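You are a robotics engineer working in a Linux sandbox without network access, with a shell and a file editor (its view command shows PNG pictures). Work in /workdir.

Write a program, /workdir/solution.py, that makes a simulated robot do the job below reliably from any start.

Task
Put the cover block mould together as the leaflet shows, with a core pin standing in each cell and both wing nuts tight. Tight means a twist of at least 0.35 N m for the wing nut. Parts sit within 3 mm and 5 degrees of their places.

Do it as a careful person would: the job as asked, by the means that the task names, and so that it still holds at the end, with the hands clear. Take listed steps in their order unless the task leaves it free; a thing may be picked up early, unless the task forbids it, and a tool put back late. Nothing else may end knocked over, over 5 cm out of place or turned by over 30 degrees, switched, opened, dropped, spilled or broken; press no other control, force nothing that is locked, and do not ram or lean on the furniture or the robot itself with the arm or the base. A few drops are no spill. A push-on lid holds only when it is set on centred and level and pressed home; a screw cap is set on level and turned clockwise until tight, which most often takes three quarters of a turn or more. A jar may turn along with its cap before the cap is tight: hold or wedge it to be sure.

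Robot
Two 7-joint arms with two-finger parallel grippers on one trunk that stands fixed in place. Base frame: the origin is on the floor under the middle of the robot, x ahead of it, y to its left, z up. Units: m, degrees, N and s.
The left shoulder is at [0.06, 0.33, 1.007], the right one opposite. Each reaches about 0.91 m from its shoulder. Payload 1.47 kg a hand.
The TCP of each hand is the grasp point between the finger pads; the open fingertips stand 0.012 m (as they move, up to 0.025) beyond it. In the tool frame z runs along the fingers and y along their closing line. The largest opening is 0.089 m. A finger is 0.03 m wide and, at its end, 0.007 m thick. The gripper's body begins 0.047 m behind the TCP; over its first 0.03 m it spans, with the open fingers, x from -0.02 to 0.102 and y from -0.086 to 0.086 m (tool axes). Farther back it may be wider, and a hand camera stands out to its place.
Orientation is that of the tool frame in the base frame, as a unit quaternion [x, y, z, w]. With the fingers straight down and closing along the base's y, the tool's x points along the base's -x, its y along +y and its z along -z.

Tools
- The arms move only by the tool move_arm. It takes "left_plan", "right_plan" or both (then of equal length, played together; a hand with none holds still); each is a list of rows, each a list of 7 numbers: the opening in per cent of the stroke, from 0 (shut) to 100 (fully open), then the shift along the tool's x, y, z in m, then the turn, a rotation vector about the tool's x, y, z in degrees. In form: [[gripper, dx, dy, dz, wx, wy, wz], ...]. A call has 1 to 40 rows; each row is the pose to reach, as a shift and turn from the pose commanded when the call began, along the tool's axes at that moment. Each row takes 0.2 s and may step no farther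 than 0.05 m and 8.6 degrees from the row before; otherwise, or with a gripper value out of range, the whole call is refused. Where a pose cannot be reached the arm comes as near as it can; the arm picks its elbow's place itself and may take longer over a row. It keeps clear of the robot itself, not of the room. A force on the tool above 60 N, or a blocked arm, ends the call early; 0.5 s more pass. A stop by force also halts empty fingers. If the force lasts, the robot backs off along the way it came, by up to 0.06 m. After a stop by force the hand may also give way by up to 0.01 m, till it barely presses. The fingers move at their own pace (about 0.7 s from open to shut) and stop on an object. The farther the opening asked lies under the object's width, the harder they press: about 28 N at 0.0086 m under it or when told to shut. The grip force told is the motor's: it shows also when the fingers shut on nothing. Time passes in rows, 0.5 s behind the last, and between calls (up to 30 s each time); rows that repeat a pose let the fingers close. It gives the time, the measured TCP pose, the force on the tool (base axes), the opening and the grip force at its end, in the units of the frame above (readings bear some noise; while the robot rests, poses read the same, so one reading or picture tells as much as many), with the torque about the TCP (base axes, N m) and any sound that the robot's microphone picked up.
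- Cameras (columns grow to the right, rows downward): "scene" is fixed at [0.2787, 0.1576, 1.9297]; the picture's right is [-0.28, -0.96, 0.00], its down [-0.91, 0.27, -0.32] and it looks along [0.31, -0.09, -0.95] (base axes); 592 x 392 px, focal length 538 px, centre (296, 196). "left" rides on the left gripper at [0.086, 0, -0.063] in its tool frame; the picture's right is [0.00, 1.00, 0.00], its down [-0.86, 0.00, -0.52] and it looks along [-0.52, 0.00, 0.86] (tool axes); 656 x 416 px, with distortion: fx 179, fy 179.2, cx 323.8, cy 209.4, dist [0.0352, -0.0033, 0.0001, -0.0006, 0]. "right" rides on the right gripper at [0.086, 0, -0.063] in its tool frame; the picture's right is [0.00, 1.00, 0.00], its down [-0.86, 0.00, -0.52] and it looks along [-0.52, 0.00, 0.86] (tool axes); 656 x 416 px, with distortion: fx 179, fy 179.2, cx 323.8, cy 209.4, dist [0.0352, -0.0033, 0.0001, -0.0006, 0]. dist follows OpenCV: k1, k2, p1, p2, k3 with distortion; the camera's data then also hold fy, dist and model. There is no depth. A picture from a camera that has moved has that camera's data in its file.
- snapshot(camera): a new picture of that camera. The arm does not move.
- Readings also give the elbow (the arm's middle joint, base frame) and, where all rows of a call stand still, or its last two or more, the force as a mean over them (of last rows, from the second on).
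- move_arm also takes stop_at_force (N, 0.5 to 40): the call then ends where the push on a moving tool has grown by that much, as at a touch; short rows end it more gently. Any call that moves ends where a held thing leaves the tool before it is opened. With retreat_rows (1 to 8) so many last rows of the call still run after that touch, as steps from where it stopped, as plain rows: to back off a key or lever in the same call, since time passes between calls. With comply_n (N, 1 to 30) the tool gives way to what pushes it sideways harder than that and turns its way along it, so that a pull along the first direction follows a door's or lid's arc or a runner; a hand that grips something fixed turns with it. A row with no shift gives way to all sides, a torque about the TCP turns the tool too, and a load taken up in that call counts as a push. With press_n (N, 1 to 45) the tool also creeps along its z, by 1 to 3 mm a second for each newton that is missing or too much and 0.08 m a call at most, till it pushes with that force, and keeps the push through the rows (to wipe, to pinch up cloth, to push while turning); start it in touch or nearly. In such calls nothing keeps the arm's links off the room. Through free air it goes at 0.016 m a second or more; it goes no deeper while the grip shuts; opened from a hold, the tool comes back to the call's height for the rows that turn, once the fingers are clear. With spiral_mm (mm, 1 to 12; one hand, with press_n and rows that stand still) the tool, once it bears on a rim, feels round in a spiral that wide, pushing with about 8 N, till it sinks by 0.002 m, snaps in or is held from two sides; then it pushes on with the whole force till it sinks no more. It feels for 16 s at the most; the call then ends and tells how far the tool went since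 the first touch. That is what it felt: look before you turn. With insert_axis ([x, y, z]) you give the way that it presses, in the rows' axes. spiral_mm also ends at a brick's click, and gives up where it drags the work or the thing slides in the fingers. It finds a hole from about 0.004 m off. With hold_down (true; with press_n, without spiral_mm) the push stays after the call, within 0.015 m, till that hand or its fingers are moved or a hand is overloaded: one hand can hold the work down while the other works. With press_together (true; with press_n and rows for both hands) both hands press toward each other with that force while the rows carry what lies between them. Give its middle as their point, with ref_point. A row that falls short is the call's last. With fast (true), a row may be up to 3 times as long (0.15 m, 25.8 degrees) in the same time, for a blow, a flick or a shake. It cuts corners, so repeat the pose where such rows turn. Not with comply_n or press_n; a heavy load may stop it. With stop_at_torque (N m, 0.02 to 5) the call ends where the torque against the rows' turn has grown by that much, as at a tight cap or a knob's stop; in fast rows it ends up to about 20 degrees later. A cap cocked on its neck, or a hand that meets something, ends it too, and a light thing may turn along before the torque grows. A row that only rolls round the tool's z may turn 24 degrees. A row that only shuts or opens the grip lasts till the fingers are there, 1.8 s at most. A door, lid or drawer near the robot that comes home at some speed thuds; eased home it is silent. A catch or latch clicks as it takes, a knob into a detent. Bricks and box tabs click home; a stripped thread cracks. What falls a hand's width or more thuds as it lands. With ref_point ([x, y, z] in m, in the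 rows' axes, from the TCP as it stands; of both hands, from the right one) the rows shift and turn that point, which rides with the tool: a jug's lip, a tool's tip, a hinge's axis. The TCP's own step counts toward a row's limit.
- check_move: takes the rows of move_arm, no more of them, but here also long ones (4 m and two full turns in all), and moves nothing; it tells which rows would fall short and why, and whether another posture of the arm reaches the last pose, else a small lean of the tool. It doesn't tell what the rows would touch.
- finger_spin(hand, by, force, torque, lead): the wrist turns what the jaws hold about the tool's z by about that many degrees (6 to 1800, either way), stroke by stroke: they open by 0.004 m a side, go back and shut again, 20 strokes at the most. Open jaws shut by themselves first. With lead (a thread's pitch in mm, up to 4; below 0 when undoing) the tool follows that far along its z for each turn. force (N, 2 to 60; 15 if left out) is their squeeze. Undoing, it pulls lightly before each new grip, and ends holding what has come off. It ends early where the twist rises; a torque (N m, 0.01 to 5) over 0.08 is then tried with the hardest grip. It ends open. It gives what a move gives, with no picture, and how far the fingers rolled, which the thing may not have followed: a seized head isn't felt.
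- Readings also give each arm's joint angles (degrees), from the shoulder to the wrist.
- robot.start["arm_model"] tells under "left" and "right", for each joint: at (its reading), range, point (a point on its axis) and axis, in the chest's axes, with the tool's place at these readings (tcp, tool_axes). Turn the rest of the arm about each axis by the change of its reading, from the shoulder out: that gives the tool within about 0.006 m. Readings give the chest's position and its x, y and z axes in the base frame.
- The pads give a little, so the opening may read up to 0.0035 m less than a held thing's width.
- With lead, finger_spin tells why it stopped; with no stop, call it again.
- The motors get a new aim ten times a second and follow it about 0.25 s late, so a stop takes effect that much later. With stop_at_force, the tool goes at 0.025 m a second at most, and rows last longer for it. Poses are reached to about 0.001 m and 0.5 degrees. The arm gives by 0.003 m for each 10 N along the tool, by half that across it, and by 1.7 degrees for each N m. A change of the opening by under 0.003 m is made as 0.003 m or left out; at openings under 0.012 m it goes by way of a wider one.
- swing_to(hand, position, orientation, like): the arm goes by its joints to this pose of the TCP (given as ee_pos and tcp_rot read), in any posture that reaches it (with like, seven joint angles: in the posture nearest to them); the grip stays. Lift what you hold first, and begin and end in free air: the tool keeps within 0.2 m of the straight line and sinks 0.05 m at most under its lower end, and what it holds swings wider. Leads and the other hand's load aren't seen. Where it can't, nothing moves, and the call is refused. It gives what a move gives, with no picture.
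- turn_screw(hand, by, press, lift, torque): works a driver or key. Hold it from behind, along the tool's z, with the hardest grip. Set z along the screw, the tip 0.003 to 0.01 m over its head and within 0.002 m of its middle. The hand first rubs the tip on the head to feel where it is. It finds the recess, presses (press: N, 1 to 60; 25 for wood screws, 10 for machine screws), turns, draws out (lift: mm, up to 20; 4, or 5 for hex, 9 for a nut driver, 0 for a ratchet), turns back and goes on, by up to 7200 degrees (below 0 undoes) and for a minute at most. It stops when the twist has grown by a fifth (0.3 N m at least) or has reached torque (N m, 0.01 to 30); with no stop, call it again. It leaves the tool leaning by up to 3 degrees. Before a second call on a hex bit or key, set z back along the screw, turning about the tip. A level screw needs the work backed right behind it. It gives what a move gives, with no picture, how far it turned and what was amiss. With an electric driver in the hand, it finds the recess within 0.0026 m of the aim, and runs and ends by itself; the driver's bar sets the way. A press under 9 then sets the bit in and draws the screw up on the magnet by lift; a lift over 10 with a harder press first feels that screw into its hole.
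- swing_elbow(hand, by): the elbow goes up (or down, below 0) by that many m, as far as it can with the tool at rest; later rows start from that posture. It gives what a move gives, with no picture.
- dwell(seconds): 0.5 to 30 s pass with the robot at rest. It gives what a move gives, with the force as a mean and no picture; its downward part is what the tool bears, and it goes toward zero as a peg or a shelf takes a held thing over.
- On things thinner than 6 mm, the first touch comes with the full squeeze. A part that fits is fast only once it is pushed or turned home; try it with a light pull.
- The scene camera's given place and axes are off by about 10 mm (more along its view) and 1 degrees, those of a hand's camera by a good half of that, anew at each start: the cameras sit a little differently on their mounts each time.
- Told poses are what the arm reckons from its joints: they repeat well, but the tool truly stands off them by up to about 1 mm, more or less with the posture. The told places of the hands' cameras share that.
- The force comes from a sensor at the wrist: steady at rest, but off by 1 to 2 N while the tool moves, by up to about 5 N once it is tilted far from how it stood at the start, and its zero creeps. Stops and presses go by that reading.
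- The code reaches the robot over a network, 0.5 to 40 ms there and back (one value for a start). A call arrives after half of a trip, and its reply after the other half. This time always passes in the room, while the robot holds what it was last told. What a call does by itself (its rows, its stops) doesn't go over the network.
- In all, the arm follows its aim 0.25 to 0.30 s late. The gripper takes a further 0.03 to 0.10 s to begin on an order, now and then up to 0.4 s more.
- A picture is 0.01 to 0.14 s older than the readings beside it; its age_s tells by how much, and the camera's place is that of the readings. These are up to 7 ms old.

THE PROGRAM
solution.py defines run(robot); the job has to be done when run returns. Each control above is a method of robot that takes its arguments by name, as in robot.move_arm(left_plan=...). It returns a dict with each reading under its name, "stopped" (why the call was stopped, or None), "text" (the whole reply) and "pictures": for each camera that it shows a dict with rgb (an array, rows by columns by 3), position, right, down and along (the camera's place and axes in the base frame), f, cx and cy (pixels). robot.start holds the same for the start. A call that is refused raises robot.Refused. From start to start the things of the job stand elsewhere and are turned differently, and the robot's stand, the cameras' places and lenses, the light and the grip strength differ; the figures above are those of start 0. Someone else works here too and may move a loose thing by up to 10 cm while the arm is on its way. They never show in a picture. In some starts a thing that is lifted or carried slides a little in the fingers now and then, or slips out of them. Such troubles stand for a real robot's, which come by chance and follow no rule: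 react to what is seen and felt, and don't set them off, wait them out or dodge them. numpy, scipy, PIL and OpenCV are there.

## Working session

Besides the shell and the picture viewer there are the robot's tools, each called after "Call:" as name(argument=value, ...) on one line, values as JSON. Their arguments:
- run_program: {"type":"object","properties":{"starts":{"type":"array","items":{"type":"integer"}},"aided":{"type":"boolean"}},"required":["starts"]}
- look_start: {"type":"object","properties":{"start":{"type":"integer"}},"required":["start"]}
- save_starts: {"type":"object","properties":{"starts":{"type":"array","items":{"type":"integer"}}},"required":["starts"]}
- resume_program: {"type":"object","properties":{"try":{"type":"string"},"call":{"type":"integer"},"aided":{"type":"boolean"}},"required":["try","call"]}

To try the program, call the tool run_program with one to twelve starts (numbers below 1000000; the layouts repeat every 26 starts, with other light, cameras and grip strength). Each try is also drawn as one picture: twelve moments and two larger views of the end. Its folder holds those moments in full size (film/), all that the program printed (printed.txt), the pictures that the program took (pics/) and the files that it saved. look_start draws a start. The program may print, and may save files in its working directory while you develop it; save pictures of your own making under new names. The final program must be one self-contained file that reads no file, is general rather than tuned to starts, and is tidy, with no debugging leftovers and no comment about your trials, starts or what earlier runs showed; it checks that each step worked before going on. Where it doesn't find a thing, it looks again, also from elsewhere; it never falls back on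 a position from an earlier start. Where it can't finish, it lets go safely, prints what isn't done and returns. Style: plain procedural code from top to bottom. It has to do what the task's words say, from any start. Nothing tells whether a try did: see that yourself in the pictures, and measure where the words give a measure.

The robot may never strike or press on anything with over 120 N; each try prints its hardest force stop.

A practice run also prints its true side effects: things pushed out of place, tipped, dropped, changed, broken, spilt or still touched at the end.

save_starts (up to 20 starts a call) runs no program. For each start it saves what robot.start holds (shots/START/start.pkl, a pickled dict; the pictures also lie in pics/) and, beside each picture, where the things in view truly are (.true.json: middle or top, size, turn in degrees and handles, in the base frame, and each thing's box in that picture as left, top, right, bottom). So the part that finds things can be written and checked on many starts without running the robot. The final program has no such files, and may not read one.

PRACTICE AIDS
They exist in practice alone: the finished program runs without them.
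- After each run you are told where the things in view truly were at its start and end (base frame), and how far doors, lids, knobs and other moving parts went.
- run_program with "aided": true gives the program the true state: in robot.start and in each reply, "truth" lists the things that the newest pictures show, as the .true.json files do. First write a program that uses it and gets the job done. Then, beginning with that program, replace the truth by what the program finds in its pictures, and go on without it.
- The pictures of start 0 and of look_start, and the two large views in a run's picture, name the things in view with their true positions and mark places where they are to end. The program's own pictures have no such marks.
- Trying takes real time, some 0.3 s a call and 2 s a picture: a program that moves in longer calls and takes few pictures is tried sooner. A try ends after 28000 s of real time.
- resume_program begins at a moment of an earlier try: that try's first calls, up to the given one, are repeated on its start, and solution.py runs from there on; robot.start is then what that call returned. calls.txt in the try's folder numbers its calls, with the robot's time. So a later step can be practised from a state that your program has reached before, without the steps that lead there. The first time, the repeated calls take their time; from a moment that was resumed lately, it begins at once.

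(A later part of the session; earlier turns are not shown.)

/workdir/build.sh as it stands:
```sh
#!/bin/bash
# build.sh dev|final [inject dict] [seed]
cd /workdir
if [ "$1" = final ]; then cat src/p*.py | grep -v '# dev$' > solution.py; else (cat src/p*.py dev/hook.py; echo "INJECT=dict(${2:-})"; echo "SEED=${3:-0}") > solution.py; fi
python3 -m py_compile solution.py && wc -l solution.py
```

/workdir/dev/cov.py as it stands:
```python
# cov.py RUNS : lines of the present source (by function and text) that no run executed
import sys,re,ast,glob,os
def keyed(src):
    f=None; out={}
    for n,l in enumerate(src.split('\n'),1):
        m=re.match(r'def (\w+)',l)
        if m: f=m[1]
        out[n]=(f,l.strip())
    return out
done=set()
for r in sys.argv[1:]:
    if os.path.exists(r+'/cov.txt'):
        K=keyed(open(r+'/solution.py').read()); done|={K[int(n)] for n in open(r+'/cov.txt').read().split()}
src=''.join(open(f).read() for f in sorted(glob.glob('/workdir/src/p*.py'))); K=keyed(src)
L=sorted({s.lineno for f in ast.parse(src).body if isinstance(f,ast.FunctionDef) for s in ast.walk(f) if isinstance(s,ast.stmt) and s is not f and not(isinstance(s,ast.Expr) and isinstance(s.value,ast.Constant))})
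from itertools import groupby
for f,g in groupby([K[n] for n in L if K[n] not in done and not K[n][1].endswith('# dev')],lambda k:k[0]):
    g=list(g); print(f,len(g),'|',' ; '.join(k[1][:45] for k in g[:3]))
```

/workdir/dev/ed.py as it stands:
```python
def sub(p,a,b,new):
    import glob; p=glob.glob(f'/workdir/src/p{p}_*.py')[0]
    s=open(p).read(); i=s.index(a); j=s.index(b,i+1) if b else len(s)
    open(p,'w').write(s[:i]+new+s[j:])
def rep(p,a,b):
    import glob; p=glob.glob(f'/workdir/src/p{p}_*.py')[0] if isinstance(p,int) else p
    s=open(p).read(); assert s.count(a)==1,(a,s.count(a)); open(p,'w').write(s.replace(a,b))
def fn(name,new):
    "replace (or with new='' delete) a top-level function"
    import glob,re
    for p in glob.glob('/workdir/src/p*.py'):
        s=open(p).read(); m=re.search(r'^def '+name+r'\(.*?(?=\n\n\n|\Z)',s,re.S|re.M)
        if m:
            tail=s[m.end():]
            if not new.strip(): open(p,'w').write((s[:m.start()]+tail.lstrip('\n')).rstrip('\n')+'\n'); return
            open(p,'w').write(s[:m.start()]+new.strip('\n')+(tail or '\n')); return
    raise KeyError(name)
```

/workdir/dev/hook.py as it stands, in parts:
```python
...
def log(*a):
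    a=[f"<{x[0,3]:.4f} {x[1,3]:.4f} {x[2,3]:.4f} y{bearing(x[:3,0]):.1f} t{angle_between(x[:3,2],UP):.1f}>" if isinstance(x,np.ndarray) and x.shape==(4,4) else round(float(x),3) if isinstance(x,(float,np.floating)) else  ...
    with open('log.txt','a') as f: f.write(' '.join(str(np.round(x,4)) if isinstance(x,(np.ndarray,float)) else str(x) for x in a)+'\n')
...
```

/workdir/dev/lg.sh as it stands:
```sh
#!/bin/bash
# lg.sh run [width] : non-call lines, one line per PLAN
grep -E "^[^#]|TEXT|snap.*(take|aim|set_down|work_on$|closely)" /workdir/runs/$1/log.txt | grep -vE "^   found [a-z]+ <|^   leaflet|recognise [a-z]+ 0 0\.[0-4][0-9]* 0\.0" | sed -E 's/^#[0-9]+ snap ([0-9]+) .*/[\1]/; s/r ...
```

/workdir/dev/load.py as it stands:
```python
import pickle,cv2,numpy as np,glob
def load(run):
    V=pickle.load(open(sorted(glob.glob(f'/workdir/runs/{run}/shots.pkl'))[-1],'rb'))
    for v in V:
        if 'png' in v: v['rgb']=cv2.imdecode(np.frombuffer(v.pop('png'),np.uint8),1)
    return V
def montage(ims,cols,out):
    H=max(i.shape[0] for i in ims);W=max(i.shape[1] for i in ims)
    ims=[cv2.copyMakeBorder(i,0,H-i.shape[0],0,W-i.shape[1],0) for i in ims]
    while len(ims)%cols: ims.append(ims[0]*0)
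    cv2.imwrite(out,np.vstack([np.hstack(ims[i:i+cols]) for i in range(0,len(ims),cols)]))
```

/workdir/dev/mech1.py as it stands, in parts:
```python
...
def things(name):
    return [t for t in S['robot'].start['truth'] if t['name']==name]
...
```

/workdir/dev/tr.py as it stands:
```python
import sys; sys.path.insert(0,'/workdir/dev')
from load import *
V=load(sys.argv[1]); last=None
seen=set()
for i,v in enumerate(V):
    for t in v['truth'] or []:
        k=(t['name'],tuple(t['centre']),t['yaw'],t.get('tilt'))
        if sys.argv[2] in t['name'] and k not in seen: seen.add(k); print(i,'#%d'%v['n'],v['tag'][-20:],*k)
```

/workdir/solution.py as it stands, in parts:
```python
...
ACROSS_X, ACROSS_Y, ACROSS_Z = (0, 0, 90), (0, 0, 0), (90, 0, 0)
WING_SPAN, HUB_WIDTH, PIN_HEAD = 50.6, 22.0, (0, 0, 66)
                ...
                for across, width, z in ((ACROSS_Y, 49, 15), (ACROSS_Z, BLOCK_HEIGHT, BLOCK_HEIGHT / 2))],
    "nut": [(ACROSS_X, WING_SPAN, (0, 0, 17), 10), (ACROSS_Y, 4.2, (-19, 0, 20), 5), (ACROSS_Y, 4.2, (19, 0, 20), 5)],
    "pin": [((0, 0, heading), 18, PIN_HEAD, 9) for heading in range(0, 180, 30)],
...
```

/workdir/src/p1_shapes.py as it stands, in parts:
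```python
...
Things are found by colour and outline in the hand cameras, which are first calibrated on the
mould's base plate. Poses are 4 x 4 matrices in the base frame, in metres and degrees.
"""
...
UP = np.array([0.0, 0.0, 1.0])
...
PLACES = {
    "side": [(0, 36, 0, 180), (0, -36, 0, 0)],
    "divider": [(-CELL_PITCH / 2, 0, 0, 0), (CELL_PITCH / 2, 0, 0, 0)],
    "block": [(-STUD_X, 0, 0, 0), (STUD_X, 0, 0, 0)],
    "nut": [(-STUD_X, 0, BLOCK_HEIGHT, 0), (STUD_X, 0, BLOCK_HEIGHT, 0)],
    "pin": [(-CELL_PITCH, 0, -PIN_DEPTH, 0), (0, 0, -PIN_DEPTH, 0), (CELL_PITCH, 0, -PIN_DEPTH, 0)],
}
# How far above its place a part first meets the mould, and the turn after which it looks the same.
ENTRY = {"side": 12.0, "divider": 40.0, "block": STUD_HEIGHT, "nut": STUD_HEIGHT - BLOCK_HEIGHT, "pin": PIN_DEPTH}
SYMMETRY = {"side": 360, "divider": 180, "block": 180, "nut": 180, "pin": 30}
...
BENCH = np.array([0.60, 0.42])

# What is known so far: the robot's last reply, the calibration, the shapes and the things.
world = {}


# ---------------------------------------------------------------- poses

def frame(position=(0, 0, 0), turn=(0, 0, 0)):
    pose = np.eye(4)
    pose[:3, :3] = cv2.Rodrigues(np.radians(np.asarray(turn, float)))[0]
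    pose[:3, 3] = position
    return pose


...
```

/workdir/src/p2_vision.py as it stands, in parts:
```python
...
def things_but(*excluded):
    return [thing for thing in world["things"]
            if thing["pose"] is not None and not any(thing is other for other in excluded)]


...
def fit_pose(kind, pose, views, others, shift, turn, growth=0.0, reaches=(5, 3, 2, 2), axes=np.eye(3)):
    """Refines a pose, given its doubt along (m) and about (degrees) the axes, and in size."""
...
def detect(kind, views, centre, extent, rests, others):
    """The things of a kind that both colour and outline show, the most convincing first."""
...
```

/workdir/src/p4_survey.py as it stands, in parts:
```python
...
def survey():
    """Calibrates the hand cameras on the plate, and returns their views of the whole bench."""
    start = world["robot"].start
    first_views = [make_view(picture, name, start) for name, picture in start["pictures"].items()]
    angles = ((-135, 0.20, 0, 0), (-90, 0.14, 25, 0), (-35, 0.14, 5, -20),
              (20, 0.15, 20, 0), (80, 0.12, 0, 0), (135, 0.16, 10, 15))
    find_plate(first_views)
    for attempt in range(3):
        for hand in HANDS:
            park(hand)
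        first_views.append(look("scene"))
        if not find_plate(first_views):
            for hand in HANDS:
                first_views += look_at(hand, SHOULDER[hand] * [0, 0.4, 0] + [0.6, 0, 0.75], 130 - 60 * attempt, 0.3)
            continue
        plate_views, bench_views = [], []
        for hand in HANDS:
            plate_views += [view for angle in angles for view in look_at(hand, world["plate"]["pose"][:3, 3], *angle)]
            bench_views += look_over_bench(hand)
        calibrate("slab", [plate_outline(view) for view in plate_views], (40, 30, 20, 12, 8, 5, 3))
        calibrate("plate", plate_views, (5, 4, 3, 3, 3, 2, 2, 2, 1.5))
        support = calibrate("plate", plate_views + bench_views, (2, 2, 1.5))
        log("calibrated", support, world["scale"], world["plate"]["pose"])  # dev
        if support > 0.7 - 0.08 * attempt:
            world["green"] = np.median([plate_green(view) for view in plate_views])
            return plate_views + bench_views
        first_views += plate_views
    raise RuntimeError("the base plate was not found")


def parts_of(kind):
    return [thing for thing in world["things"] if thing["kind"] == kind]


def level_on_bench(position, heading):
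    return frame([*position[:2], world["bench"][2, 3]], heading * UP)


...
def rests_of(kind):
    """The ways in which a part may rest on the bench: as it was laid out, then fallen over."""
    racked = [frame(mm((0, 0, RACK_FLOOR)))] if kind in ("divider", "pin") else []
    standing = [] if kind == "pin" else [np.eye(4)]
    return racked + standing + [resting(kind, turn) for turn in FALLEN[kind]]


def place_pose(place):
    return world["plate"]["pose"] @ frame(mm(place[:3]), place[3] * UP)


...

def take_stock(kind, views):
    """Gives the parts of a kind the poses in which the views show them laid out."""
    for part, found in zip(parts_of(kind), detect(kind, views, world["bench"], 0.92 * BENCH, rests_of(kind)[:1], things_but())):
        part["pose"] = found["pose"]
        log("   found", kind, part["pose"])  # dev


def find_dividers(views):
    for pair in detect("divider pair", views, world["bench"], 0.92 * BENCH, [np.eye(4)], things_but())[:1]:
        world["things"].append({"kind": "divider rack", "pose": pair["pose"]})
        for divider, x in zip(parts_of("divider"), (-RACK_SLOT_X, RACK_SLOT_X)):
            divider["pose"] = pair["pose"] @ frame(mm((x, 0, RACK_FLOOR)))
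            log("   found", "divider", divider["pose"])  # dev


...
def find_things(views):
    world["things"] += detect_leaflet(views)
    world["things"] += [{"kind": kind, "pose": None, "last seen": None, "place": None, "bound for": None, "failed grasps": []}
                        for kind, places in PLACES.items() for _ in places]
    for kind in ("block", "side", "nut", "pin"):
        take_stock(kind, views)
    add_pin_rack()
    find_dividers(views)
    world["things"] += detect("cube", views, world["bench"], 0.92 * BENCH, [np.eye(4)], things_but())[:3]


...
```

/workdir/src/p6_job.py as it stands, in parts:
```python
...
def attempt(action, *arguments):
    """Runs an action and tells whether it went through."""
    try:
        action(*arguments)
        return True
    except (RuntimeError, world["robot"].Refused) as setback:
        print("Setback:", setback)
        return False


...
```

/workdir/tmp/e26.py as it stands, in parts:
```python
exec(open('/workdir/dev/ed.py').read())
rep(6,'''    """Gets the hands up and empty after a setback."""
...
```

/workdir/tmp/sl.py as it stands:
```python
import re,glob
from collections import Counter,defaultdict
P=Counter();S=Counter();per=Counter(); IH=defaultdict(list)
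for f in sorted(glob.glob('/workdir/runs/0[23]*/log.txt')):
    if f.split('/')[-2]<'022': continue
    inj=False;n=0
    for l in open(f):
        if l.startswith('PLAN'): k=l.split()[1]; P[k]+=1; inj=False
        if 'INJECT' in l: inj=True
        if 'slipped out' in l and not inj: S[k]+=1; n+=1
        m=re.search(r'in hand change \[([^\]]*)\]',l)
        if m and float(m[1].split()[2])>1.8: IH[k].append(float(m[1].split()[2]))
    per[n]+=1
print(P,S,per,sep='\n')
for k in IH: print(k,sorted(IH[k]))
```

```bash
cd /workdir && sed -i "s/inj=False;n=0/inj=False;n=0;k='?'/" tmp/sl.py && python3 tmp/sl.py
```

```text
Counter({'pin': 203, 'side': 180, 'nut': 170, 'divider': 144, 'block': 144, 'rescue': 36, 'drag': 33})
Counter({'nut': 9, 'side': 9, 'block': 8, 'pin': 6, 'divider': 3, '?': 2, 'rescue': 2})
Counter({0: 48, 2: 10, 1: 10, 3: 1, 6: 1})
block [3.7, 4.0, 6.2, 6.3, 6.4, 6.5, 6.6]
side [1.9, 2.0, 2.2, 2.3, 2.6, 2.9, 4.9, 4.9, 5.0, 5.4, 5.7, 5.8]
nut [2.7]
pin [2.0, 2.0, 9.6, 11.5]
rescue [2.3, 2.9]
divider [1.9, 2.2, 3.6]
```

```bash
cd /workdir && python3 - <<'E'
exec(open('/workdir/dev/ed.py').read())
rep(1,'(ACROSS_X, WING_SPAN, (0, 0, 17), 10)','(ACROSS_X, WING_SPAN, (0, 0, 17), 13)')
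E
./build.sh final; cat dev/lint.py | head -40; python3 dev/lint.py; awk 'length>120{print FNR": "length": "$0}' solution.py; python3 dev/cov.py runs/037_* 2>&1 | head -5
```

```text
1928 solution.py
import ast,builtins,glob,re
src=''.join(l for f in sorted(glob.glob('/workdir/src/p*.py')) for l in open(f) if not l.rstrip().endswith('# dev'))
t=ast.parse(src); top=set()
for n in t.body:
    if isinstance(n,ast.FunctionDef): 
        if n.name in top: print('dup',n.name)
        top.add(n.name)
    elif isinstance(n,(ast.Import,ast.ImportFrom)): top|={(a.asname or a.name) for a in n.names}
    else: top|={x.id for x in ast.walk(n) if isinstance(x,ast.Name) and isinstance(x.ctx,ast.Store)}
used=set()
for n in t.body:
    loc={x.id for x in ast.walk(n) if isinstance(x,ast.Name) and isinstance(x.ctx,ast.Store)}|{x.arg for x in ast.walk(n) if isinstance(x,ast.arg)}|{x.name for x in ast.walk(n) if isinstance(x,ast.FunctionDef) and x is not n}
    ld={x.id for x in ast.walk(n) if isinstance(x,ast.Name) and isinstance(x.ctx,ast.Load)}
    if isinstance(n,ast.FunctionDef):
        for x in loc-ld-{'_'}: print('unused local',n.name,x)
        for x in loc&top:
            if any(isinstance(c,ast.Call) and isinstance(c.func,ast.Name) and c.func.id==x for c in ast.walk(n)): print('SHADOW CALL',n.name,x)
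        used|=ld-loc
    else: used|=ld
    for x in ld-loc-top-set(dir(builtins)): print('UNDEFINED',getattr(n,'name',''),x)
print('unused top',top-used)
print('long lines',[i+1 for i,l in enumerate(src.split('\n')) if len(l)>120], 'total',src.count('\n'))
unused local aim support
UNDEFINED attempt setback
unused top {'run'}
long lines [1215, 1235, 1245, 1264, 1445, 1660] total 1928
1215: 128:     for part, found in zip(parts_of(kind), detect(kind, views, world["bench"], 0.92 * BENCH, rests_of(kind)[:1], things_but())):
1235: 126:     world["things"] += [{"kind": kind, "pose": None, "last seen": None, "place": None, "bound for": None, "failed grasps": []}
1245: 122:     """Whether the thing is a loose part that the views do not show where it was; one that falls can knock others away."""
1264: 128:     on_bench = [thing["pose"] for thing in detect(kind, views, level_on_bench(centre, 0), (0.24, 0.24), rests_of(kind), others)]
1445: 124:     targets = [place_pose(place) @ frame(turn=turn * UP) for turn in range(0, 360, 30 if kind == "nut" else SYMMETRY[kind])]
1660: 127:     seen, support = fit_pose("plate", plate["pose"], [view], things_but(plate), (0.001, 0.001, 0), (0, 0, 0.3), reaches=(3, 2))
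edginess 2 | slope = np.linalg.norm(np.dstack(np.gradient( ; return cv2.dilate(slope ** 2 / (slope ** 2 + 
volumes 7 | colours = np.array([sample(unexplained(view,  ; likely = np.pad(gaussian_filter(colours.mean( ; seen = np.array([unobstructed(view, cells[lik
search_tumbled 14 | colour, edge = volumes(kind, views, cells, ot ; probes = shape["middle"] + random.uniform(-1, ; groups = probes[outside < 0], probes[(outside
follow_leaflet 1 | leaflet["pose"] = pose
call 2 | part["width"] = gap ; raise RuntimeError(f"a {part['kind']} shifted
```

```bash
cd /workdir && python3 - <<'E'
exec(open('/workdir/dev/ed.py').read())
rep(4,'''    for part, found in zip(parts_of(kind), detect(kind, views, world["bench"], 0.92 * BENCH, rests_of(kind)[:1], things_but())):
''','''    for part, found in zip(parts_of(kind), laid_out(kind, views, rests_of(kind)[0])):
''')
rep(4,'''def take_stock(kind, views):''','''def laid_out(kind, views, rest=np.eye(4)):
    return detect(kind, views, world["bench"], 0.92 * BENCH, [rest], things_but())


def take_stock(kind, views):''')
rep(4,'''detect("divider pair", views, world["bench"], 0.92 * BENCH, [np.eye(4)], things_but())[:1]''','''laid_out("divider pair", views)[:1]''')
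rep(4,'''detect("cube", views, world["bench"], 0.92 * BENCH, [np.eye(4)], things_but())[:3]''','''laid_out("cube", views)[:3]''')
rep(4,'''    world["things"] += [{"kind": kind, "pose": None, "last seen": None, "place": None, "bound for": None, "failed grasps": []}
                        for kind, places in PLACES.items() for _ in places]
''','''    world["things"] += [{"kind": kind, "pose": None, "last seen": None, "place": None, "bound for": None,
                         "failed grasps": []} for kind, places in PLACES.items() for _ in places]
''')
rep(4,'''    """Whether the thing is a loose part that the views do not show where it was; one that falls can knock others away."""''',
'''    """Whether it is a loose part that the views do not show where it was; one that falls can knock others away."""''')
rep(4,'''    on_bench = [thing["pose"] for thing in detect(kind, views, level_on_bench(centre, 0), (0.24, 0.24), rests_of(kind), others)]
''','''    on_bench = [thing["pose"]
                for thing in detect(kind, views, level_on_bench(centre, 0), (0.24, 0.24), rests_of(kind), others)]
''')
rep(4,'for attempt in range(3):','for retry in range(3):')
rep(4,'130 - 60 * attempt','130 - 60 * retry')
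rep(4,'0.08 * attempt','0.08 * retry')
rep(5,'''    targets = [place_pose(place) @ frame(turn=turn * UP) for turn in range(0, 360, 30 if kind == "nut" else SYMMETRY[kind])]
''','''    turns = range(0, 360, 30 if kind == "nut" else SYMMETRY[kind])
    targets = [place_pose(place) @ frame(turn=turn * UP) for turn in turns]
''')
rep(6,'''    seen, support = fit_pose("plate", plate["pose"], [view], things_but(plate), (0.001, 0.001, 0), (0, 0, 0.3), reaches=(3, 2))
    log("   plate", support, np''','''    seen = fit_pose("plate", plate["pose"], [view], things_but(plate), (0.001, 0.001, 0), (0, 0, 0.3), 0, (3, 2))[0]
    log("   plate", np''')
rep(6,'except (RuntimeError, world["robot"].Refused) as setback','except (RuntimeError, ValueError, world["robot"].Refused) as setback')
rep(1,'''# What is known so far: the robot's last reply, the calibration, the shapes and the things.
''','''# What is known so far:
#   robot, reply          the robot and what it last told
#   aim, opening, held    each hand's commanded pose and opening, and the part being carried
#   mount, offset         corrections to where the cameras sit and to where the arms believe they are
#   scale, green, shapes  the mould's size, its plate's colour, and the models of all kinds of things
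#   bench, plate, things  the bench top's pose, the base plate, and everything on the bench
''')
rep(1,'''mould's base plate. Poses are 4 x 4 matrices in the base frame, in metres and degrees.''',
'''mould's base plate. Each step is checked by sight or touch; a part that has been moved or has
slipped out is looked for and taken up again. Poses are 4 x 4 matrices in the base frame, in
metres and degrees.''')
E
grep -n "SYMMETRY" src/*.py; ./build.sh final; python3 dev/lint.py
```

```text
src/p1_shapes.py:52:SYMMETRY = {"side": 360, "divider": 180, "block": 180, "nut": 180, "pin": 30}
src/p5_plan.py:146:    turns = range(0, 360, 30 if kind == "nut" else SYMMETRY[kind])
1941 solution.py
UNDEFINED attempt setback
unused top {'run'}
long lines [] total 1941
```

```bash
cd /workdir && python3 - <<'E'
exec(open('/workdir/dev/ed.py').read())
rep(5,'''    turns = range(0, 360, 30 if kind == "nut" else SYMMETRY[kind])
    targets = [place_pose(place) @ frame(turn=turn * UP) for turn in turns]
''','''    targets = [place_pose(place) @ frame(turn=turn * UP) for turn in range(0, 360, SYMMETRY[kind])]
''')
rep(1,'"nut": 180, "pin": 30}','"nut": 30, "pin": 30}')
rep(1,'and the turn after which it looks the same.','and a turn after which it fits just as well.')
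E
./build.sh dev "side=.35,divider=.7,block=.35,nut=.4,pin=.3" 11
```

```text
2029 solution.py
```

Call:
run_program(starts=[36,37,38,39,40,41,43,44], aided=true)

```text
start 36: the program ran to its end; ended at 983 s after 572 calls; force stops 0; side effects: none; picture: runs/038_start36/film.png
truly, at the start (base frame, m): mould side middle [0.434, 0.147, 0.752], turned -172.0 degrees; divider plate middle [0.629, -0.169, 0.769], turned -86.0 degrees; end block middle [0.553, 0.462, 0.757], turned -68.0 degrees; mould side middle [0.609, 0.339, 0.752], turned 170.0 degrees; divider plate middle [0.632, -0.223, 0.769], turned -86.0 degrees; end block middle [0.492, -0.009, 0.757], turned 41.0 degrees; core pin middle [0.728, -0.155, 0.778], turned -86.0 degrees; core pin middle [0.732, -0.209, 0.778], turned -86.0 degrees; core pin middle [0.735, -0.262, 0.778], turned -86.0 degrees; wing nut middle [0.785, 0.408, 0.744], turned -129.0 degrees; wing nut middle [0.804, -0.031, 0.744], turned 123.0 degrees
truly, at the end (base frame, m): mould side middle [0.635, 0.05, 0.769], turned -86.0 degrees; divider plate middle [0.672, 0.082, 0.78], turned -86.0 degrees; end block middle [0.666, 0.163, 0.774], turned -85.0 degrees; mould side middle [0.712, 0.055, 0.769], turned 94.0 degrees; divider plate middle [0.675, 0.023, 0.78], turned -86.0 degrees; end block middle [0.682, -0.058, 0.774], turned 94.0 degrees; core pin middle [0.67, 0.113, 0.775], turned 1.0 degrees; core pin middle [0.674, 0.052, 0.775], turned 4.0 degrees; core pin middle [0.678, -0.007, 0.775], turned -7.0 degrees; wing nut middle [0.666, 0.163, 0.814], turned -55.0 degrees; wing nut middle [0.681, -0.057, 0.814], turned 166.0 degrees
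Setback: a divider slipped out of the fingers
Setback: a block slipped out of the fingers
Setback: a block is no longer where it was
Setback: a nut slipped out of the fingers
Setback: a pin slipped out of the fingers
The mould is put together.

start 37: the program ran to its end; ended at 922 s after 575 calls; force stops 0; side effects: none; picture: runs/038_start37/film.png
truly, at the start (base frame, m): mould side middle [0.539, 0.277, 0.751], turned 9.0 degrees; divider plate middle [0.605, -0.127, 0.767], turned -86.0 degrees; end block middle [0.446, 0.488, 0.756], turned 110.0 degrees; mould side middle [0.714, 0.437, 0.751], turned 111.0 degrees; divider plate middle [0.609, -0.176, 0.767], turned -86.0 degrees; end block middle [0.599, -0.245, 0.756], turned -58.0 degrees; core pin middle [0.705, -0.115, 0.775], turned -86.0 degrees; core pin middle [0.708, -0.165, 0.775], turned -86.0 degrees; core pin middle [0.712, -0.214, 0.775], turned -86.0 degrees; wing nut middle [0.423, 0.335, 0.744], turned 106.0 degrees; wing nut middle [0.511, -0.066, 0.744], turned 105.0 degrees
truly, at the end (base frame, m): mould side middle [0.613, 0.094, 0.767], turned -86.0 degrees; divider plate middle [0.648, 0.125, 0.777], turned -86.0 degrees; end block middle [0.642, 0.198, 0.772], turned 94.0 degrees; mould side middle [0.685, 0.099, 0.767], turned 94.0 degrees; divider plate middle [0.652, 0.07, 0.777], turned 94.0 degrees; end block middle [0.657, -0.004, 0.772], turned -86.0 degrees; core pin middle [0.645, 0.151, 0.773], turned -140.0 degrees; core pin middle [0.649, 0.097, 0.773], turned 2.0 degrees; core pin middle [0.653, 0.042, 0.773], turned 4.0 degrees; wing nut middle [0.642, 0.198, 0.808], turned -8.0 degrees; wing nut middle [0.656, -0.004, 0.808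], turned 158.0 degrees
Setback: a nut slipped out of the fingers
Setback: a pin slipped out of the fingers
The mould is put together.

start 38: the program ran to its end; ended at 1119 s after 669 calls; force stops 0; side effects: none; picture: runs/038_start38/film.png
truly, at the start (base frame, m): mould side middle [0.745, 0.122, 0.767], turned -15.0 degrees; divider plate middle [0.612, -0.276, 0.783], turned -96.0 degrees; end block middle [0.665, 0.331, 0.772], turned 90.0 degrees; mould side middle [0.725, 0.211, 0.767], turned -12.0 degrees; divider plate middle [0.607, -0.325, 0.783], turned -96.0 degrees; end block middle [0.518, -0.377, 0.772], turned 104.0 degrees; core pin middle [0.712, -0.283, 0.791], turned -96.0 degrees; core pin middle [0.707, -0.332, 0.791], turned -96.0 degrees; core pin middle [0.702, -0.38, 0.791], turned -96.0 degrees; wing nut middle [0.778, 0.36, 0.76], turned -21.0 degrees; wing nut middle [0.807, -0.153, 0.76], turned 71.0 degrees
truly, at the end (base frame, m): mould side middle [0.732, -0.068, 0.783], turned 84.0 degrees; divider plate middle [0.699, -0.037, 0.793], turned -96.0 degrees; end block middle [0.708, 0.037, 0.788], turned 83.0 degrees; mould side middle [0.661, -0.06, 0.783], turned -96.0 degrees; divider plate middle [0.694, -0.091, 0.793], turned -96.0 degrees; end block middle [0.686, -0.164, 0.788], turned 83.0 degrees; core pin middle [0.703, -0.009, 0.789], turned -59.0 degrees; core pin middle [0.696, -0.064, 0.789], turned -6.0 degrees; core pin middle [0.69, -0.118, 0.789], turned -6.0 degrees; wing nut middle [0.707, 0.037, 0.825], turned -25.0 degrees; wing nut middle [0.685, -0.164, 0.825], turned -160.0 degrees
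Setback: a side slipped out of the fingers
Setback: a divider slipped out of the fingers
Setback: a block slipped out of the fingers
Setback: a pin slipped out of the fingers
The mould is put together.

start 39: the program ran to its end; ended at 874 s after 537 calls; force stops 0; side effects: none; picture: runs/038_start39/film.png
truly, at the start (base frame, m): mould side middle [0.779, 0.189, 0.758], turned 104.0 degrees; divider plate middle [0.653, -0.184, 0.775], turned -82.0 degrees; end block middle [0.618, 0.42, 0.763], turned -91.0 degrees; mould side middle [0.444, 0.146, 0.758], turned -130.0 degrees; divider plate middle [0.66, -0.235, 0.775], turned -82.0 degrees; end block middle [0.496, -0.278, 0.763], turned -64.0 degrees; core pin middle [0.751, -0.164, 0.783], turned -82.0 degrees; core pin middle [0.759, -0.215, 0.783], turned -82.0 degrees; core pin middle [0.766, -0.266, 0.783], turned -82.0 degrees; wing nut middle [0.73, 0.403, 0.751], turned -81.0 degrees; wing nut middle [0.714, -0.361, 0.751], turned 30.0 degrees
truly, at the end (base frame, m): mould side middle [0.719, 0.047, 0.775], turned 98.0 degrees; divider plate middle [0.678, 0.071, 0.785], turned -82.0 degrees; end block middle [0.667, 0.147, 0.78], turned -82.0 degrees; mould side middle [0.645, 0.036, 0.775], turned -82.0 degrees; divider plate middle [0.686, 0.013, 0.785], turned -82.0 degrees; end block middle [0.698, -0.064, 0.78], turned -82.0 degrees; core pin middle [0.673, 0.099, 0.781], turned 8.0 degrees; core pin middle [0.682, 0.041, 0.781], turned -2.0 degrees; core pin middle [0.69, -0.016, 0.781], turned 8.0 degrees; wing nut middle [0.667, 0.147, 0.819], turned -2.0 degrees; wing nut middle [0.697, -0.064, 0.819], turned -141.0 degrees
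Setback: a side slipped out of the fingers
Setback: a divider slipped out of the fingers
Setback: a pin slipped out of the fingers
The mould is put together.

start 40: the program ran to its end; ended at 1081 s after 499 calls; force stops 0; side effects: none; picture: runs/038_start40/film.png
truly, at the start (base frame, m): mould side middle [0.609, 0.232, 0.752], turned 3.0 degrees; divider plate middle [0.608, -0.175, 0.768], turned -85.0 degrees; end block middle [0.717, 0.38, 0.757], turned -74.0 degrees; mould side middle [0.527, 0.321, 0.752], turned -13.0 degrees; divider plate middle [0.613, -0.226, 0.768], turned -85.0 degrees; end block middle [0.785, 0.011, 0.757], turned 40.0 degrees; core pin middle [0.707, -0.16, 0.777], turned -85.0 degrees; core pin middle [0.712, -0.211, 0.777], turned -85.0 degrees; core pin middle [0.716, -0.262, 0.777], turned -85.0 degrees; wing nut middle [0.727, 0.491, 0.744], turned -133.0 degrees; wing nut middle [0.655, -0.331, 0.744], turned 29.0 degrees
truly, at the end (base frame, m): mould side middle [0.684, 0.053, 0.768], turned 95.0 degrees; divider plate middle [0.645, 0.078, 0.779], turned -85.0 degrees; end block middle [0.637, 0.155, 0.774], turned -88.0 degrees; mould side middle [0.61, 0.046, 0.768], turned -85.0 degrees; divider plate middle [0.65, 0.022, 0.779], turned -85.0 degrees; end block middle [0.658, -0.056, 0.774], turned 96.0 degrees; core pin middle [0.707, -0.16, 0.777], turned -85.0 degrees; core pin middle [0.712, -0.211, 0.777], turned -85.0 degrees; core pin middle [0.716, -0.262, 0.777], turned -85.0 degrees; wing nut middle [0.638, 0.154, 0.812], turned -137.0 degrees; wing nut middle [0.642, -0.018, 0.765], turned -124.0 degrees
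Setback: a side slipped out of the fingers
Setback: a divider slipped out of the fingers
Setback: a block slipped out of the fingers
Setback: a nut is no longer where it was
Setback: a nut slipped out of the fingers
Setback: a nut lies out of the fingers' reach
Setback: a nut lies out of the fingers' reach
Setback: a nut lies out of the fingers' reach
Setback: a nut lies out of the fingers' reach
Setback: a nut lies out of the fingers' reach
Setback: a nut lies out of the fingers' reach
Setback: a nut lies out of the fingers' reach
Setback: a nut lies out of the fingers' reach
Setback: a nut lies out of the fingers' reach
Setback: a nut lies out of the fingers' reach
Setback: the nuts could not all be fitted
Not fitted: 1 x nut, 3 x pin

start 41: the program ran to its end; ended at 4396 s after 2313 calls; force stops 0; side effects: gang nut1 on the floor; picture: runs/038_start41/film.png
truly, at the start (base frame, m): mould side middle [0.696, 0.293, 0.76], turned 162.0 degrees; divider plate middle [0.586, -0.119, 0.777], turned -91.0 degrees; end block middle [0.483, 0.424, 0.765], turned 64.0 degrees; mould side middle [0.727, 0.421, 0.76], turned 3.0 degrees; divider plate middle [0.586, -0.173, 0.777], turned -91.0 degrees; end block middle [0.542, -0.308, 0.765], turned 29.0 degrees; core pin middle [0.687, -0.114, 0.785], turned -91.0 degrees; core pin middle [0.686, -0.168, 0.785], turned -91.0 degrees; core pin middle [0.685, -0.221, 0.785], turned -91.0 degrees; wing nut middle [0.725, 0.53, 0.752], turned 5.0 degrees; wing nut middle [0.739, -0.304, 0.752], turned 104.0 degrees
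truly, at the end (base frame, m): mould side middle [0.611, 0.099, 0.777], turned -91.0 degrees; divider plate middle [0.65, 0.128, 0.787], turned -91.0 degrees; end block middle [0.651, 0.208, 0.782], turned 90.0 degrees; mould side middle [0.689, 0.097, 0.777], turned 89.0 degrees; divider plate middle [0.65, 0.069, 0.787], turned -91.0 degrees; end block middle [0.649, -0.012, 0.782], turned 89.0 degrees; core pin middle [0.687, -0.114, 0.785], turned -91.0 degrees; core pin middle [0.686, -0.168, 0.785], turned -91.0 degrees; core pin middle [0.685, -0.221, 0.785], turned -91.0 degrees; wing nut middle [0.652, 0.208, 0.822], turned -19.0 degrees
Setback: a side slipped out of the fingers
Setback: a divider slipped out of the fingers
Setback: a block shifted in the fingers
Setback: a block shifted in the fingers
Setback: a block slipped out of the fingers
Setback: a block slipped out of the fingers
Setback: a nut slipped out of the fingers
Setback: a nut slipped out of the fingers
Setback: a nut slipped out of the fingers
Setback: a nut was not found
Setback: a nut was not found
Setback: a nut was not found
Setback: a nut was not found
Setback: a nut was not found
Setback: a nut was not found
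Setback: a nut was not found
Setback: a nut was not found
Setback: a nut was not found
Setback: a nut was not found
Setback: the nuts could not all be fitted
Not fitted: 1 x nut, 3 x pin

start 43: the program ran to its end; ended at 1068 s after 623 calls; force stops 0; side effects: none; picture: runs/038_start43/film.png
truly, at the start (base frame, m): mould side middle [0.456, 0.077, 0.755], turned 41.0 degrees; divider plate middle [0.61, -0.278, 0.771], turned -86.0 degrees; end block middle [0.419, 0.327, 0.76], turned 37.0 degrees; mould side middle [0.716, 0.437, 0.755], turned -162.0 degrees; divider plate middle [0.613, -0.328, 0.771], turned -86.0 degrees; end block middle [0.642, -0.429, 0.76], turned -1.0 degrees; core pin middle [0.709, -0.266, 0.779], turned -86.0 degrees; core pin middle [0.713, -0.316, 0.779], turned -86.0 degrees; core pin middle [0.716, -0.367, 0.779], turned -86.0 degrees; wing nut middle [0.758, 0.104, 0.748], turned -100.0 degrees; wing nut middle [0.805, -0.297, 0.748], turned 54.0 degrees
truly, at the end (base frame, m): mould side middle [0.618, -0.057, 0.771], turned -86.0 degrees; divider plate middle [0.653, -0.026, 0.781], turned -86.0 degrees; end block middle [0.648, 0.049, 0.776], turned 94.0 degrees; mould side middle [0.692, -0.052, 0.771], turned 94.0 degrees; divider plate middle [0.658, -0.082, 0.781], turned -86.0 degrees; end block middle [0.662, -0.158, 0.776], turned 92.0 degrees; core pin middle [0.651, 0.002, 0.777], turned 16.0 degrees; core pin middle [0.655, -0.055, 0.777], turned 96.0 degrees; core pin middle [0.659, -0.111, 0.777], turned 20.0 degrees; wing nut middle [0.648, 0.049, 0.814], turned -98.0 degrees; wing nut middle [0.662, -0.158, 0.814], turned 123.0 degrees
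Setback: a side slipped out of the fingers
Setback: a divider slipped out of the fingers
Setback: a nut slipped out of the fingers
Setback: a pin slipped out of the fingers
The mould is put together.

start 44: the program ran to its end; ended at 1610 s after 930 calls; force stops 0; side effects: none; picture: runs/038_start44/film.png
truly, at the start (base frame, m): mould side middle [0.63, 0.225, 0.753], turned -175.0 degrees; divider plate middle [0.632, -0.199, 0.77], turned -83.0 degrees; end block middle [0.662, 0.421, 0.758], turned -109.0 degrees; mould side middle [0.611, 0.292, 0.753], turned 12.0 degrees; divider plate middle [0.639, -0.252, 0.77], turned -83.0 degrees; end block middle [0.741, -0.352, 0.758], turned 101.0 degrees; core pin middle [0.731, -0.18, 0.778], turned -83.0 degrees; core pin middle [0.737, -0.233, 0.778], turned -83.0 degrees; core pin middle [0.744, -0.286, 0.778], turned -83.0 degrees; wing nut middle [0.394, 0.345, 0.745], turned -168.0 degrees; wing nut middle [0.577, -0.469, 0.745], turned 15.0 degrees
truly, at the end (base frame, m): mould side middle [0.704, 0.03, 0.77], turned 97.0 degrees; divider plate middle [0.662, 0.056, 0.781], turned -83.0 degrees; end block middle [0.652, 0.136, 0.775], turned -83.0 degrees; mould side middle [0.627, 0.021, 0.77], turned -83.0 degrees; divider plate middle [0.669, -0.004, 0.781], turned -83.0 degrees; end block middle [0.68, -0.084, 0.775], turned 97.0 degrees; core pin middle [0.658, 0.085, 0.776], turned 7.0 degrees; core pin middle [0.665, 0.025, 0.776], turned 7.0 degrees; core pin middle [0.672, -0.035, 0.776], turned 8.0 degrees; wing nut middle [0.652, 0.135, 0.815], turned 130.0 degrees; wing nut middle [0.679, -0.085, 0.815], turned -9.0 degrees
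Setback: a side slipped out of the fingers
Setback: a divider slipped out of the fingers
Setback: it found no way there; nothing moved
Setback: it found no way there; nothing moved
Setback: it found no way there; nothing moved
Setback: it found no way there; nothing moved
Setback: it found no way there; nothing moved
Setback: it found no way there; nothing moved
Setback: it found no way there; nothing moved
Setback: it found no way there; nothing moved
Setback: it found no way there; nothing moved
Setback: it found no way there; nothing moved
Setback: it found no way there; nothing moved
Setback: it found no way there; nothing moved
Setback: it found no way there; nothing moved
Setback: it found no way there; nothing moved
Setback: it found no way there; nothing moved
Setback: it found no way there; nothing moved
Setback: it found no way there; nothing moved
Setback: it found no way there; nothing moved
Setback: it found no way there; nothing moved
Setback: it found no way there; nothing moved
Setback: it found no way there; nothing moved
Setback: it found no way there; nothing moved
Setback: it found no way there; nothing moved
Setback: it found no way there; nothing moved
Setback: it found no way there; nothing moved
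Setback: it found no way there; nothing moved
Setback: it found no way there; nothing moved
Setback: it found no way there; nothing moved
Setback: it found no way there; nothing moved
Setback: it found no way there; nothing moved
Setback: a pin does not sit in its place
The mould is put together.
```

```bash
cd /workdir && dev/lg.sh 038_start41 | cut -c1-300 | grep -i "nut\|block" | head -22; python3 dev/tr.py 038_start41 nut; grep -n -B4 "nut slipped" runs/038_start41/log.txt | cut -c1-270
```

```text
PLAN block (-103.0, 0, 0, 0) left 20 .06 [-. . 0] False [43] r 0 1.0 1.0 #186 heard: thud F[.5, -.3, .1] M[.03, .07, -.01] gap37.8/ 
 PRINT Setback: a block shifted in the fingers 
 PRINT Setback: a block shifted in the fingers 
 PRINT Setback: a block slipped out of the fingers [44] [45] [46] [47] r 0 .51 .0 found block tumbled .88 
PLAN block (-103.0, 0, 0, 0) left 130 .07 [-37. -47. 0] False [48] r 0 .97 1.0 
 PRINT INJECT block end work_on/insert/aim 
 PRINT Setback: a block slipped out of the fingers [49] [50] [51] [52] r 0 .96 1.0 r 0 .60 .0 found block fitted .96 sits [-.3 -.5 -.2] [.1 .2 1.4] 
PLAN block (103.0, 0, 0, 0) right 24 .06 [-. . 0] False [53] r 0 .99 1.0 [54] r 0 .89 .98 ih [.4 -.2 -.1] [-. . -.1] plate [.2 -.2 0] [. . .07] short -.5 [55] [56] [57] r 0 .91 1.0 sits [.2 .7 -0] [-.1 .1 -.1] r 0 .89 1.0 sits [-.1 -.6 .3] [.2 -.2 1.1] 
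PLAN nut (-103.0, 0, 49.6, 0) left 36 .07 [. -. 0] False [58] r 0 .96 .98 
 PRINT Setback: a nut slipped out of the fingers [59] [60] [61] [62] found nut tumbled .85 found nut tumbled .85 found nut tumbled .85 found nut tumbled .86 
PLAN nut (-103.0, 0, 49.6, 0) left 36 .07 [-. . 0] False [63] r 0 .97 .97 [64] r 0 1.0 .99 ih [. .4 1] [-.2 .3 -0] plate [.1 -.2 0] [. . .02] nut short -3.8 twists [.14 .32 .39 .43 .47 .59 .65] to go .004 
PLAN nut (103.0, 0, 49.6, 0) right 29 .07 [-. -. 0] False [65] r 0 .89 .99 #370 heard: thud F[.7, -.9, -.3] M[.13, .11, .01] gap.0/2 
 PRINT Setback: a nut slipped out of the fingers [66] [67] [68] [69] found nut tumbled .95 
PLAN rescue nut ('right', 114, (.0534), ([-., -., 0])) [70] r 0 .97 1.0 #392 heard: thud F[-.1, -1.7, -1.0] M[.21, .0, .0] gap.0/20 
 PRINT Setback: a nut slipped out of the fingers #393 heard: thud, thud, thud, thud F[1.0, -.9, -.6] M[.13, . [71] [72] [73] [74] [85] [86] [87] [88] [89] [90] [91] [92] [93] [94] [95] [96] [97] [98] [99] [100] [101] [102] [103] [104] [115] [116] [117] [118] [119] [120] [121] [122] [123] [124] [125]
 PRINT Setback: a nut was not found [135] [136] [137] [138] [149] [150] [151] [152] [153] [154] [155] [156] [157] [158] [159] [160] [161] [162] [163] [164] [165] [166] [167] [168] [179] [180] [181] [182] [183] [184] [185] [186] [187] [188] [189] [190] [191] [192] [193] [194] [195] [196] [197] [198] 
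 PRINT Setback: a nut was not found [199] [200] [201] [202] [213] [214] [215] [216] [217] [218] [219] [220] [221] [222] [223] [224] [225] [226] [227] [228] [229] [230] [231] [232] [243] [244] [245] [246] [247] [248] [249] [250] [251] [252] [253] [254] [255] [256] [257] [258] [259] [260] [261] [262] 
 PRINT Setback: a nut was not found [263] [264] [265] [266] [277] [278] [279] [280] [281] [282] [283] [284] [285] [286] [287] [288] [289] [290] [291] [292] [293] [294] [295] [296] [307] [308] [309] [310] [311] [312] [313] [314] [315] [316] [317] [318] [319] [320] [321] [322] [323] [324] [325] [326] 
 PRINT Setback: a nut was not found [327] [328] [329] [330] [341] [342] [343] [344] [345] [346] [347] [348] [349] [350] [351] [352] [353] [354] [355] [356] [357] [358] [359] [360] [371] [372] [373] [374] [375] [376] [377] [378] [379] [380] [381] [382] [383] [384] [385] [386] [387] [388] [389] [390] 
 PRINT Setback: a nut was not found [391] [392] [393] [394] [405] [406] [407] [408] [409] [410] [411] [412] [413] [414] [415] [416] [417] [418] [419] [420] [421] [422] [423] [424] [435] [436] [437] [438] [439] [440] [441] [442] [443] [444] [445] [446] [447] [448] [449] [450] [451] [452] [453] [454] 
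 PRINT Setback: a nut was not found [455] [456] [457] [458] [469] [470] [471] [472] [473] [474] [475] [476] [477] [478] [479] [480] [481] [482] [483] [484] [485] [486] [487] [488] [499] [500] [501] [502] [503] [504] [505] [506] [507] [508] [509] [510] [511] [512] [513] [514] [515] [516] [517] [518] 
 PRINT Setback: a nut was not found [519] [520] [521] [522] [533] [534] [535] [536] [537] [538] [539] [540] [541] [542] [543] [544] [545] [546] [547] [548] [549] [550] [551] [552] [563] [564] [565] [566] [567] [568] [569] [570] [571] [572] [573] [574] [575] [576] [577] [578] [579] [580] [581] [582] 
0 #5 survey wing nut (0.725, 0.53, 0.752) 5.0 0
0 #5 survey wing nut (0.739, -0.304, 0.752) 104.0 0
59 #270 d_again/look_closely wing nut (0.721, 0.353, 0.752) 18.0 0
64 #288 _on/start_thread/aim wing nut (0.651, 0.209, 0.849) -147.0 0
65 #364 work_on/take/confirm wing nut (0.652, 0.208, 0.822) -19.0 0
66 #374 d_again/look_closely wing nut (0.726, -0.219, 0.748) -80.0 123
71 #396 d_again/look_closely wing nut (0.615, -0.396, 0.01) 157.0 90
334-#263 t449 work_on/take/lower l [0.7253, 0.5304, 0.7638] n15 g74 err[ 0.4  0.  -0.4] 0.2d sr0.619,79 {'stop_at_force': 8} F[0.9, -0.1, 0.7] M[-0.01, 0.12, 0.0] gap74.9/0.0 j[-16, 61, -2, 58, 2, 62, 78]
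335-#264 t450 work_on/take/set_opening l [0.7253, 0.5304, 0.7642] n1 g0 err[ 0.4  0.  -0. ] 0.2d sr0.619,79  F[0.7, 0.1, 0.4] M[-0.03, 0.1, 0.01] gap53.8/27.9 j[-16, 61, -2, 58, 2, 62, 78]
336-#265 t452 work_on/take/rise l [0.7248, 0.5302, 0.8242] n7 g0 err[-0.1 -0.2 -0. ] 0.2d sr0.622,79  F[0.4, 0.0, 0.1] M[-0.02, 0.06, 0.01] gap53.8/27.7 j[-16, 56, -2, 56, 2, 68, 78]
337-#266 t454 work_on/start_thread/travel l [0.6916, 0.3684, 0.8509] SW err[ 4.7  5.7 -0.7] 1.1d sr0.563,106 dj1  F[0.6, -1.0, 0.1] M[0.1, 0.11, 0.02] gap0.0/22.4 j[-3, 38, 0, 83, 0, 59, 106] STOP ft hand): the held thing left the tool; the commanded pose is now the mea
338:PRINT Setback: a nut slipped out of the fingers
--
455-#367 t637 work_on/take/set_opening r [0.7382, -0.3036, 0.7647] n1 g0 err[-0.2  0.   0.2] 0.2d sr0.603,11  F[1.5, -0.7, -0.1] M[0.1, 0.24, 0.01] gap53.8/27.5 j[2, 56, 1, 67, -1, 58, -11]
456-#368 t639 work_on/take/rise r [0.7381, -0.3037, 0.8251] n7 g0 err[-0.3 -0.1  0.6] 0.2d sr0.606,11  F[1.0, -0.6, -0.8] M[0.09, 0.16, 0.01] gap53.8/27.0 j[2, 51, 1, 65, -1, 64, -11]
457-#369 t640 work_on/start_thread/travel r [0.7376, -0.3041, 0.8775] SW err[-0.8 -0.2 -0.8] 0.2d sr0.613,12 dj1  F[0.8, -0.6, -0.7] M[0.07, 0.13, 0.0] gap53.8/11.2 j[1, 48, 1, 61, -1, 71, -11]
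458-#370 t641 work_on/start_thread/travel r [0.7383, -0.3035, 0.8781] SW err[  47.  -152.5   -0.2] 78.4d sr0.614,12 dj65 TEXT heard: thud  F[0.7, -0.9, -0.3] M[0.13, 0.11, 0.01] gap0.0/22.9 j[2, 48, 1, 61, -1, 71, -11] STOP ght hand): the held thing left the tool; the c
459:PRINT Setback: a nut slipped out of the fingers
--
482-#389 t683 work_on/dislodge/take/set_opening r [0.7361, -0.2169, 0.7653] n1 g0 err[ 0.3 -0.6  0.6] 0.3d sr0.609,4  F[1.3, -1.0, 1.4] M[0.15, 0.16, 0.01] gap54.2/27.7 j[10, 57, -1, 64, 1, 59, -5]
483-#390 t684 work_on/dislodge/take/rise r [0.7362, -0.2161, 0.8249] n6 g0 err[0.4 0.2 0.2] 0.2d sr0.614,4  F[1.2, -0.6, -1.1] M[0.08, 0.17, 0.01] gap54.2/27.9 j[10, 53, -1, 61, 1, 66, -5]
484-#391 t686 work_on/dislodge/set_down/travel r [0.7572, -0.2127, 0.8846] SW err[-0.3  0.2 -0.4] 0.3d sr0.644,4 dj1  F[0.8, -0.6, -0.9] M[0.09, 0.12, 0.0] gap54.2/28.1 j[10, 61, -1, 37, 1, 82, -5]
485-#392 t687 work_on/dislodge/set_down/travel r [0.7164, -0.2836, 0.8904] SW err[42.9 33.4  5.4] 0.4d sr0.595,10 dj17 TEXT heard: thud  F[-0.1, -1.7, -1.0] M[0.21, 0.0, 0.0] gap0.0/20.9 j[5, 42, -2, 70, 1, 68, -10] STOP ght hand): the held thing left the tool; the comm
486:PRINT Setback: a nut slipped out of the fingers
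```

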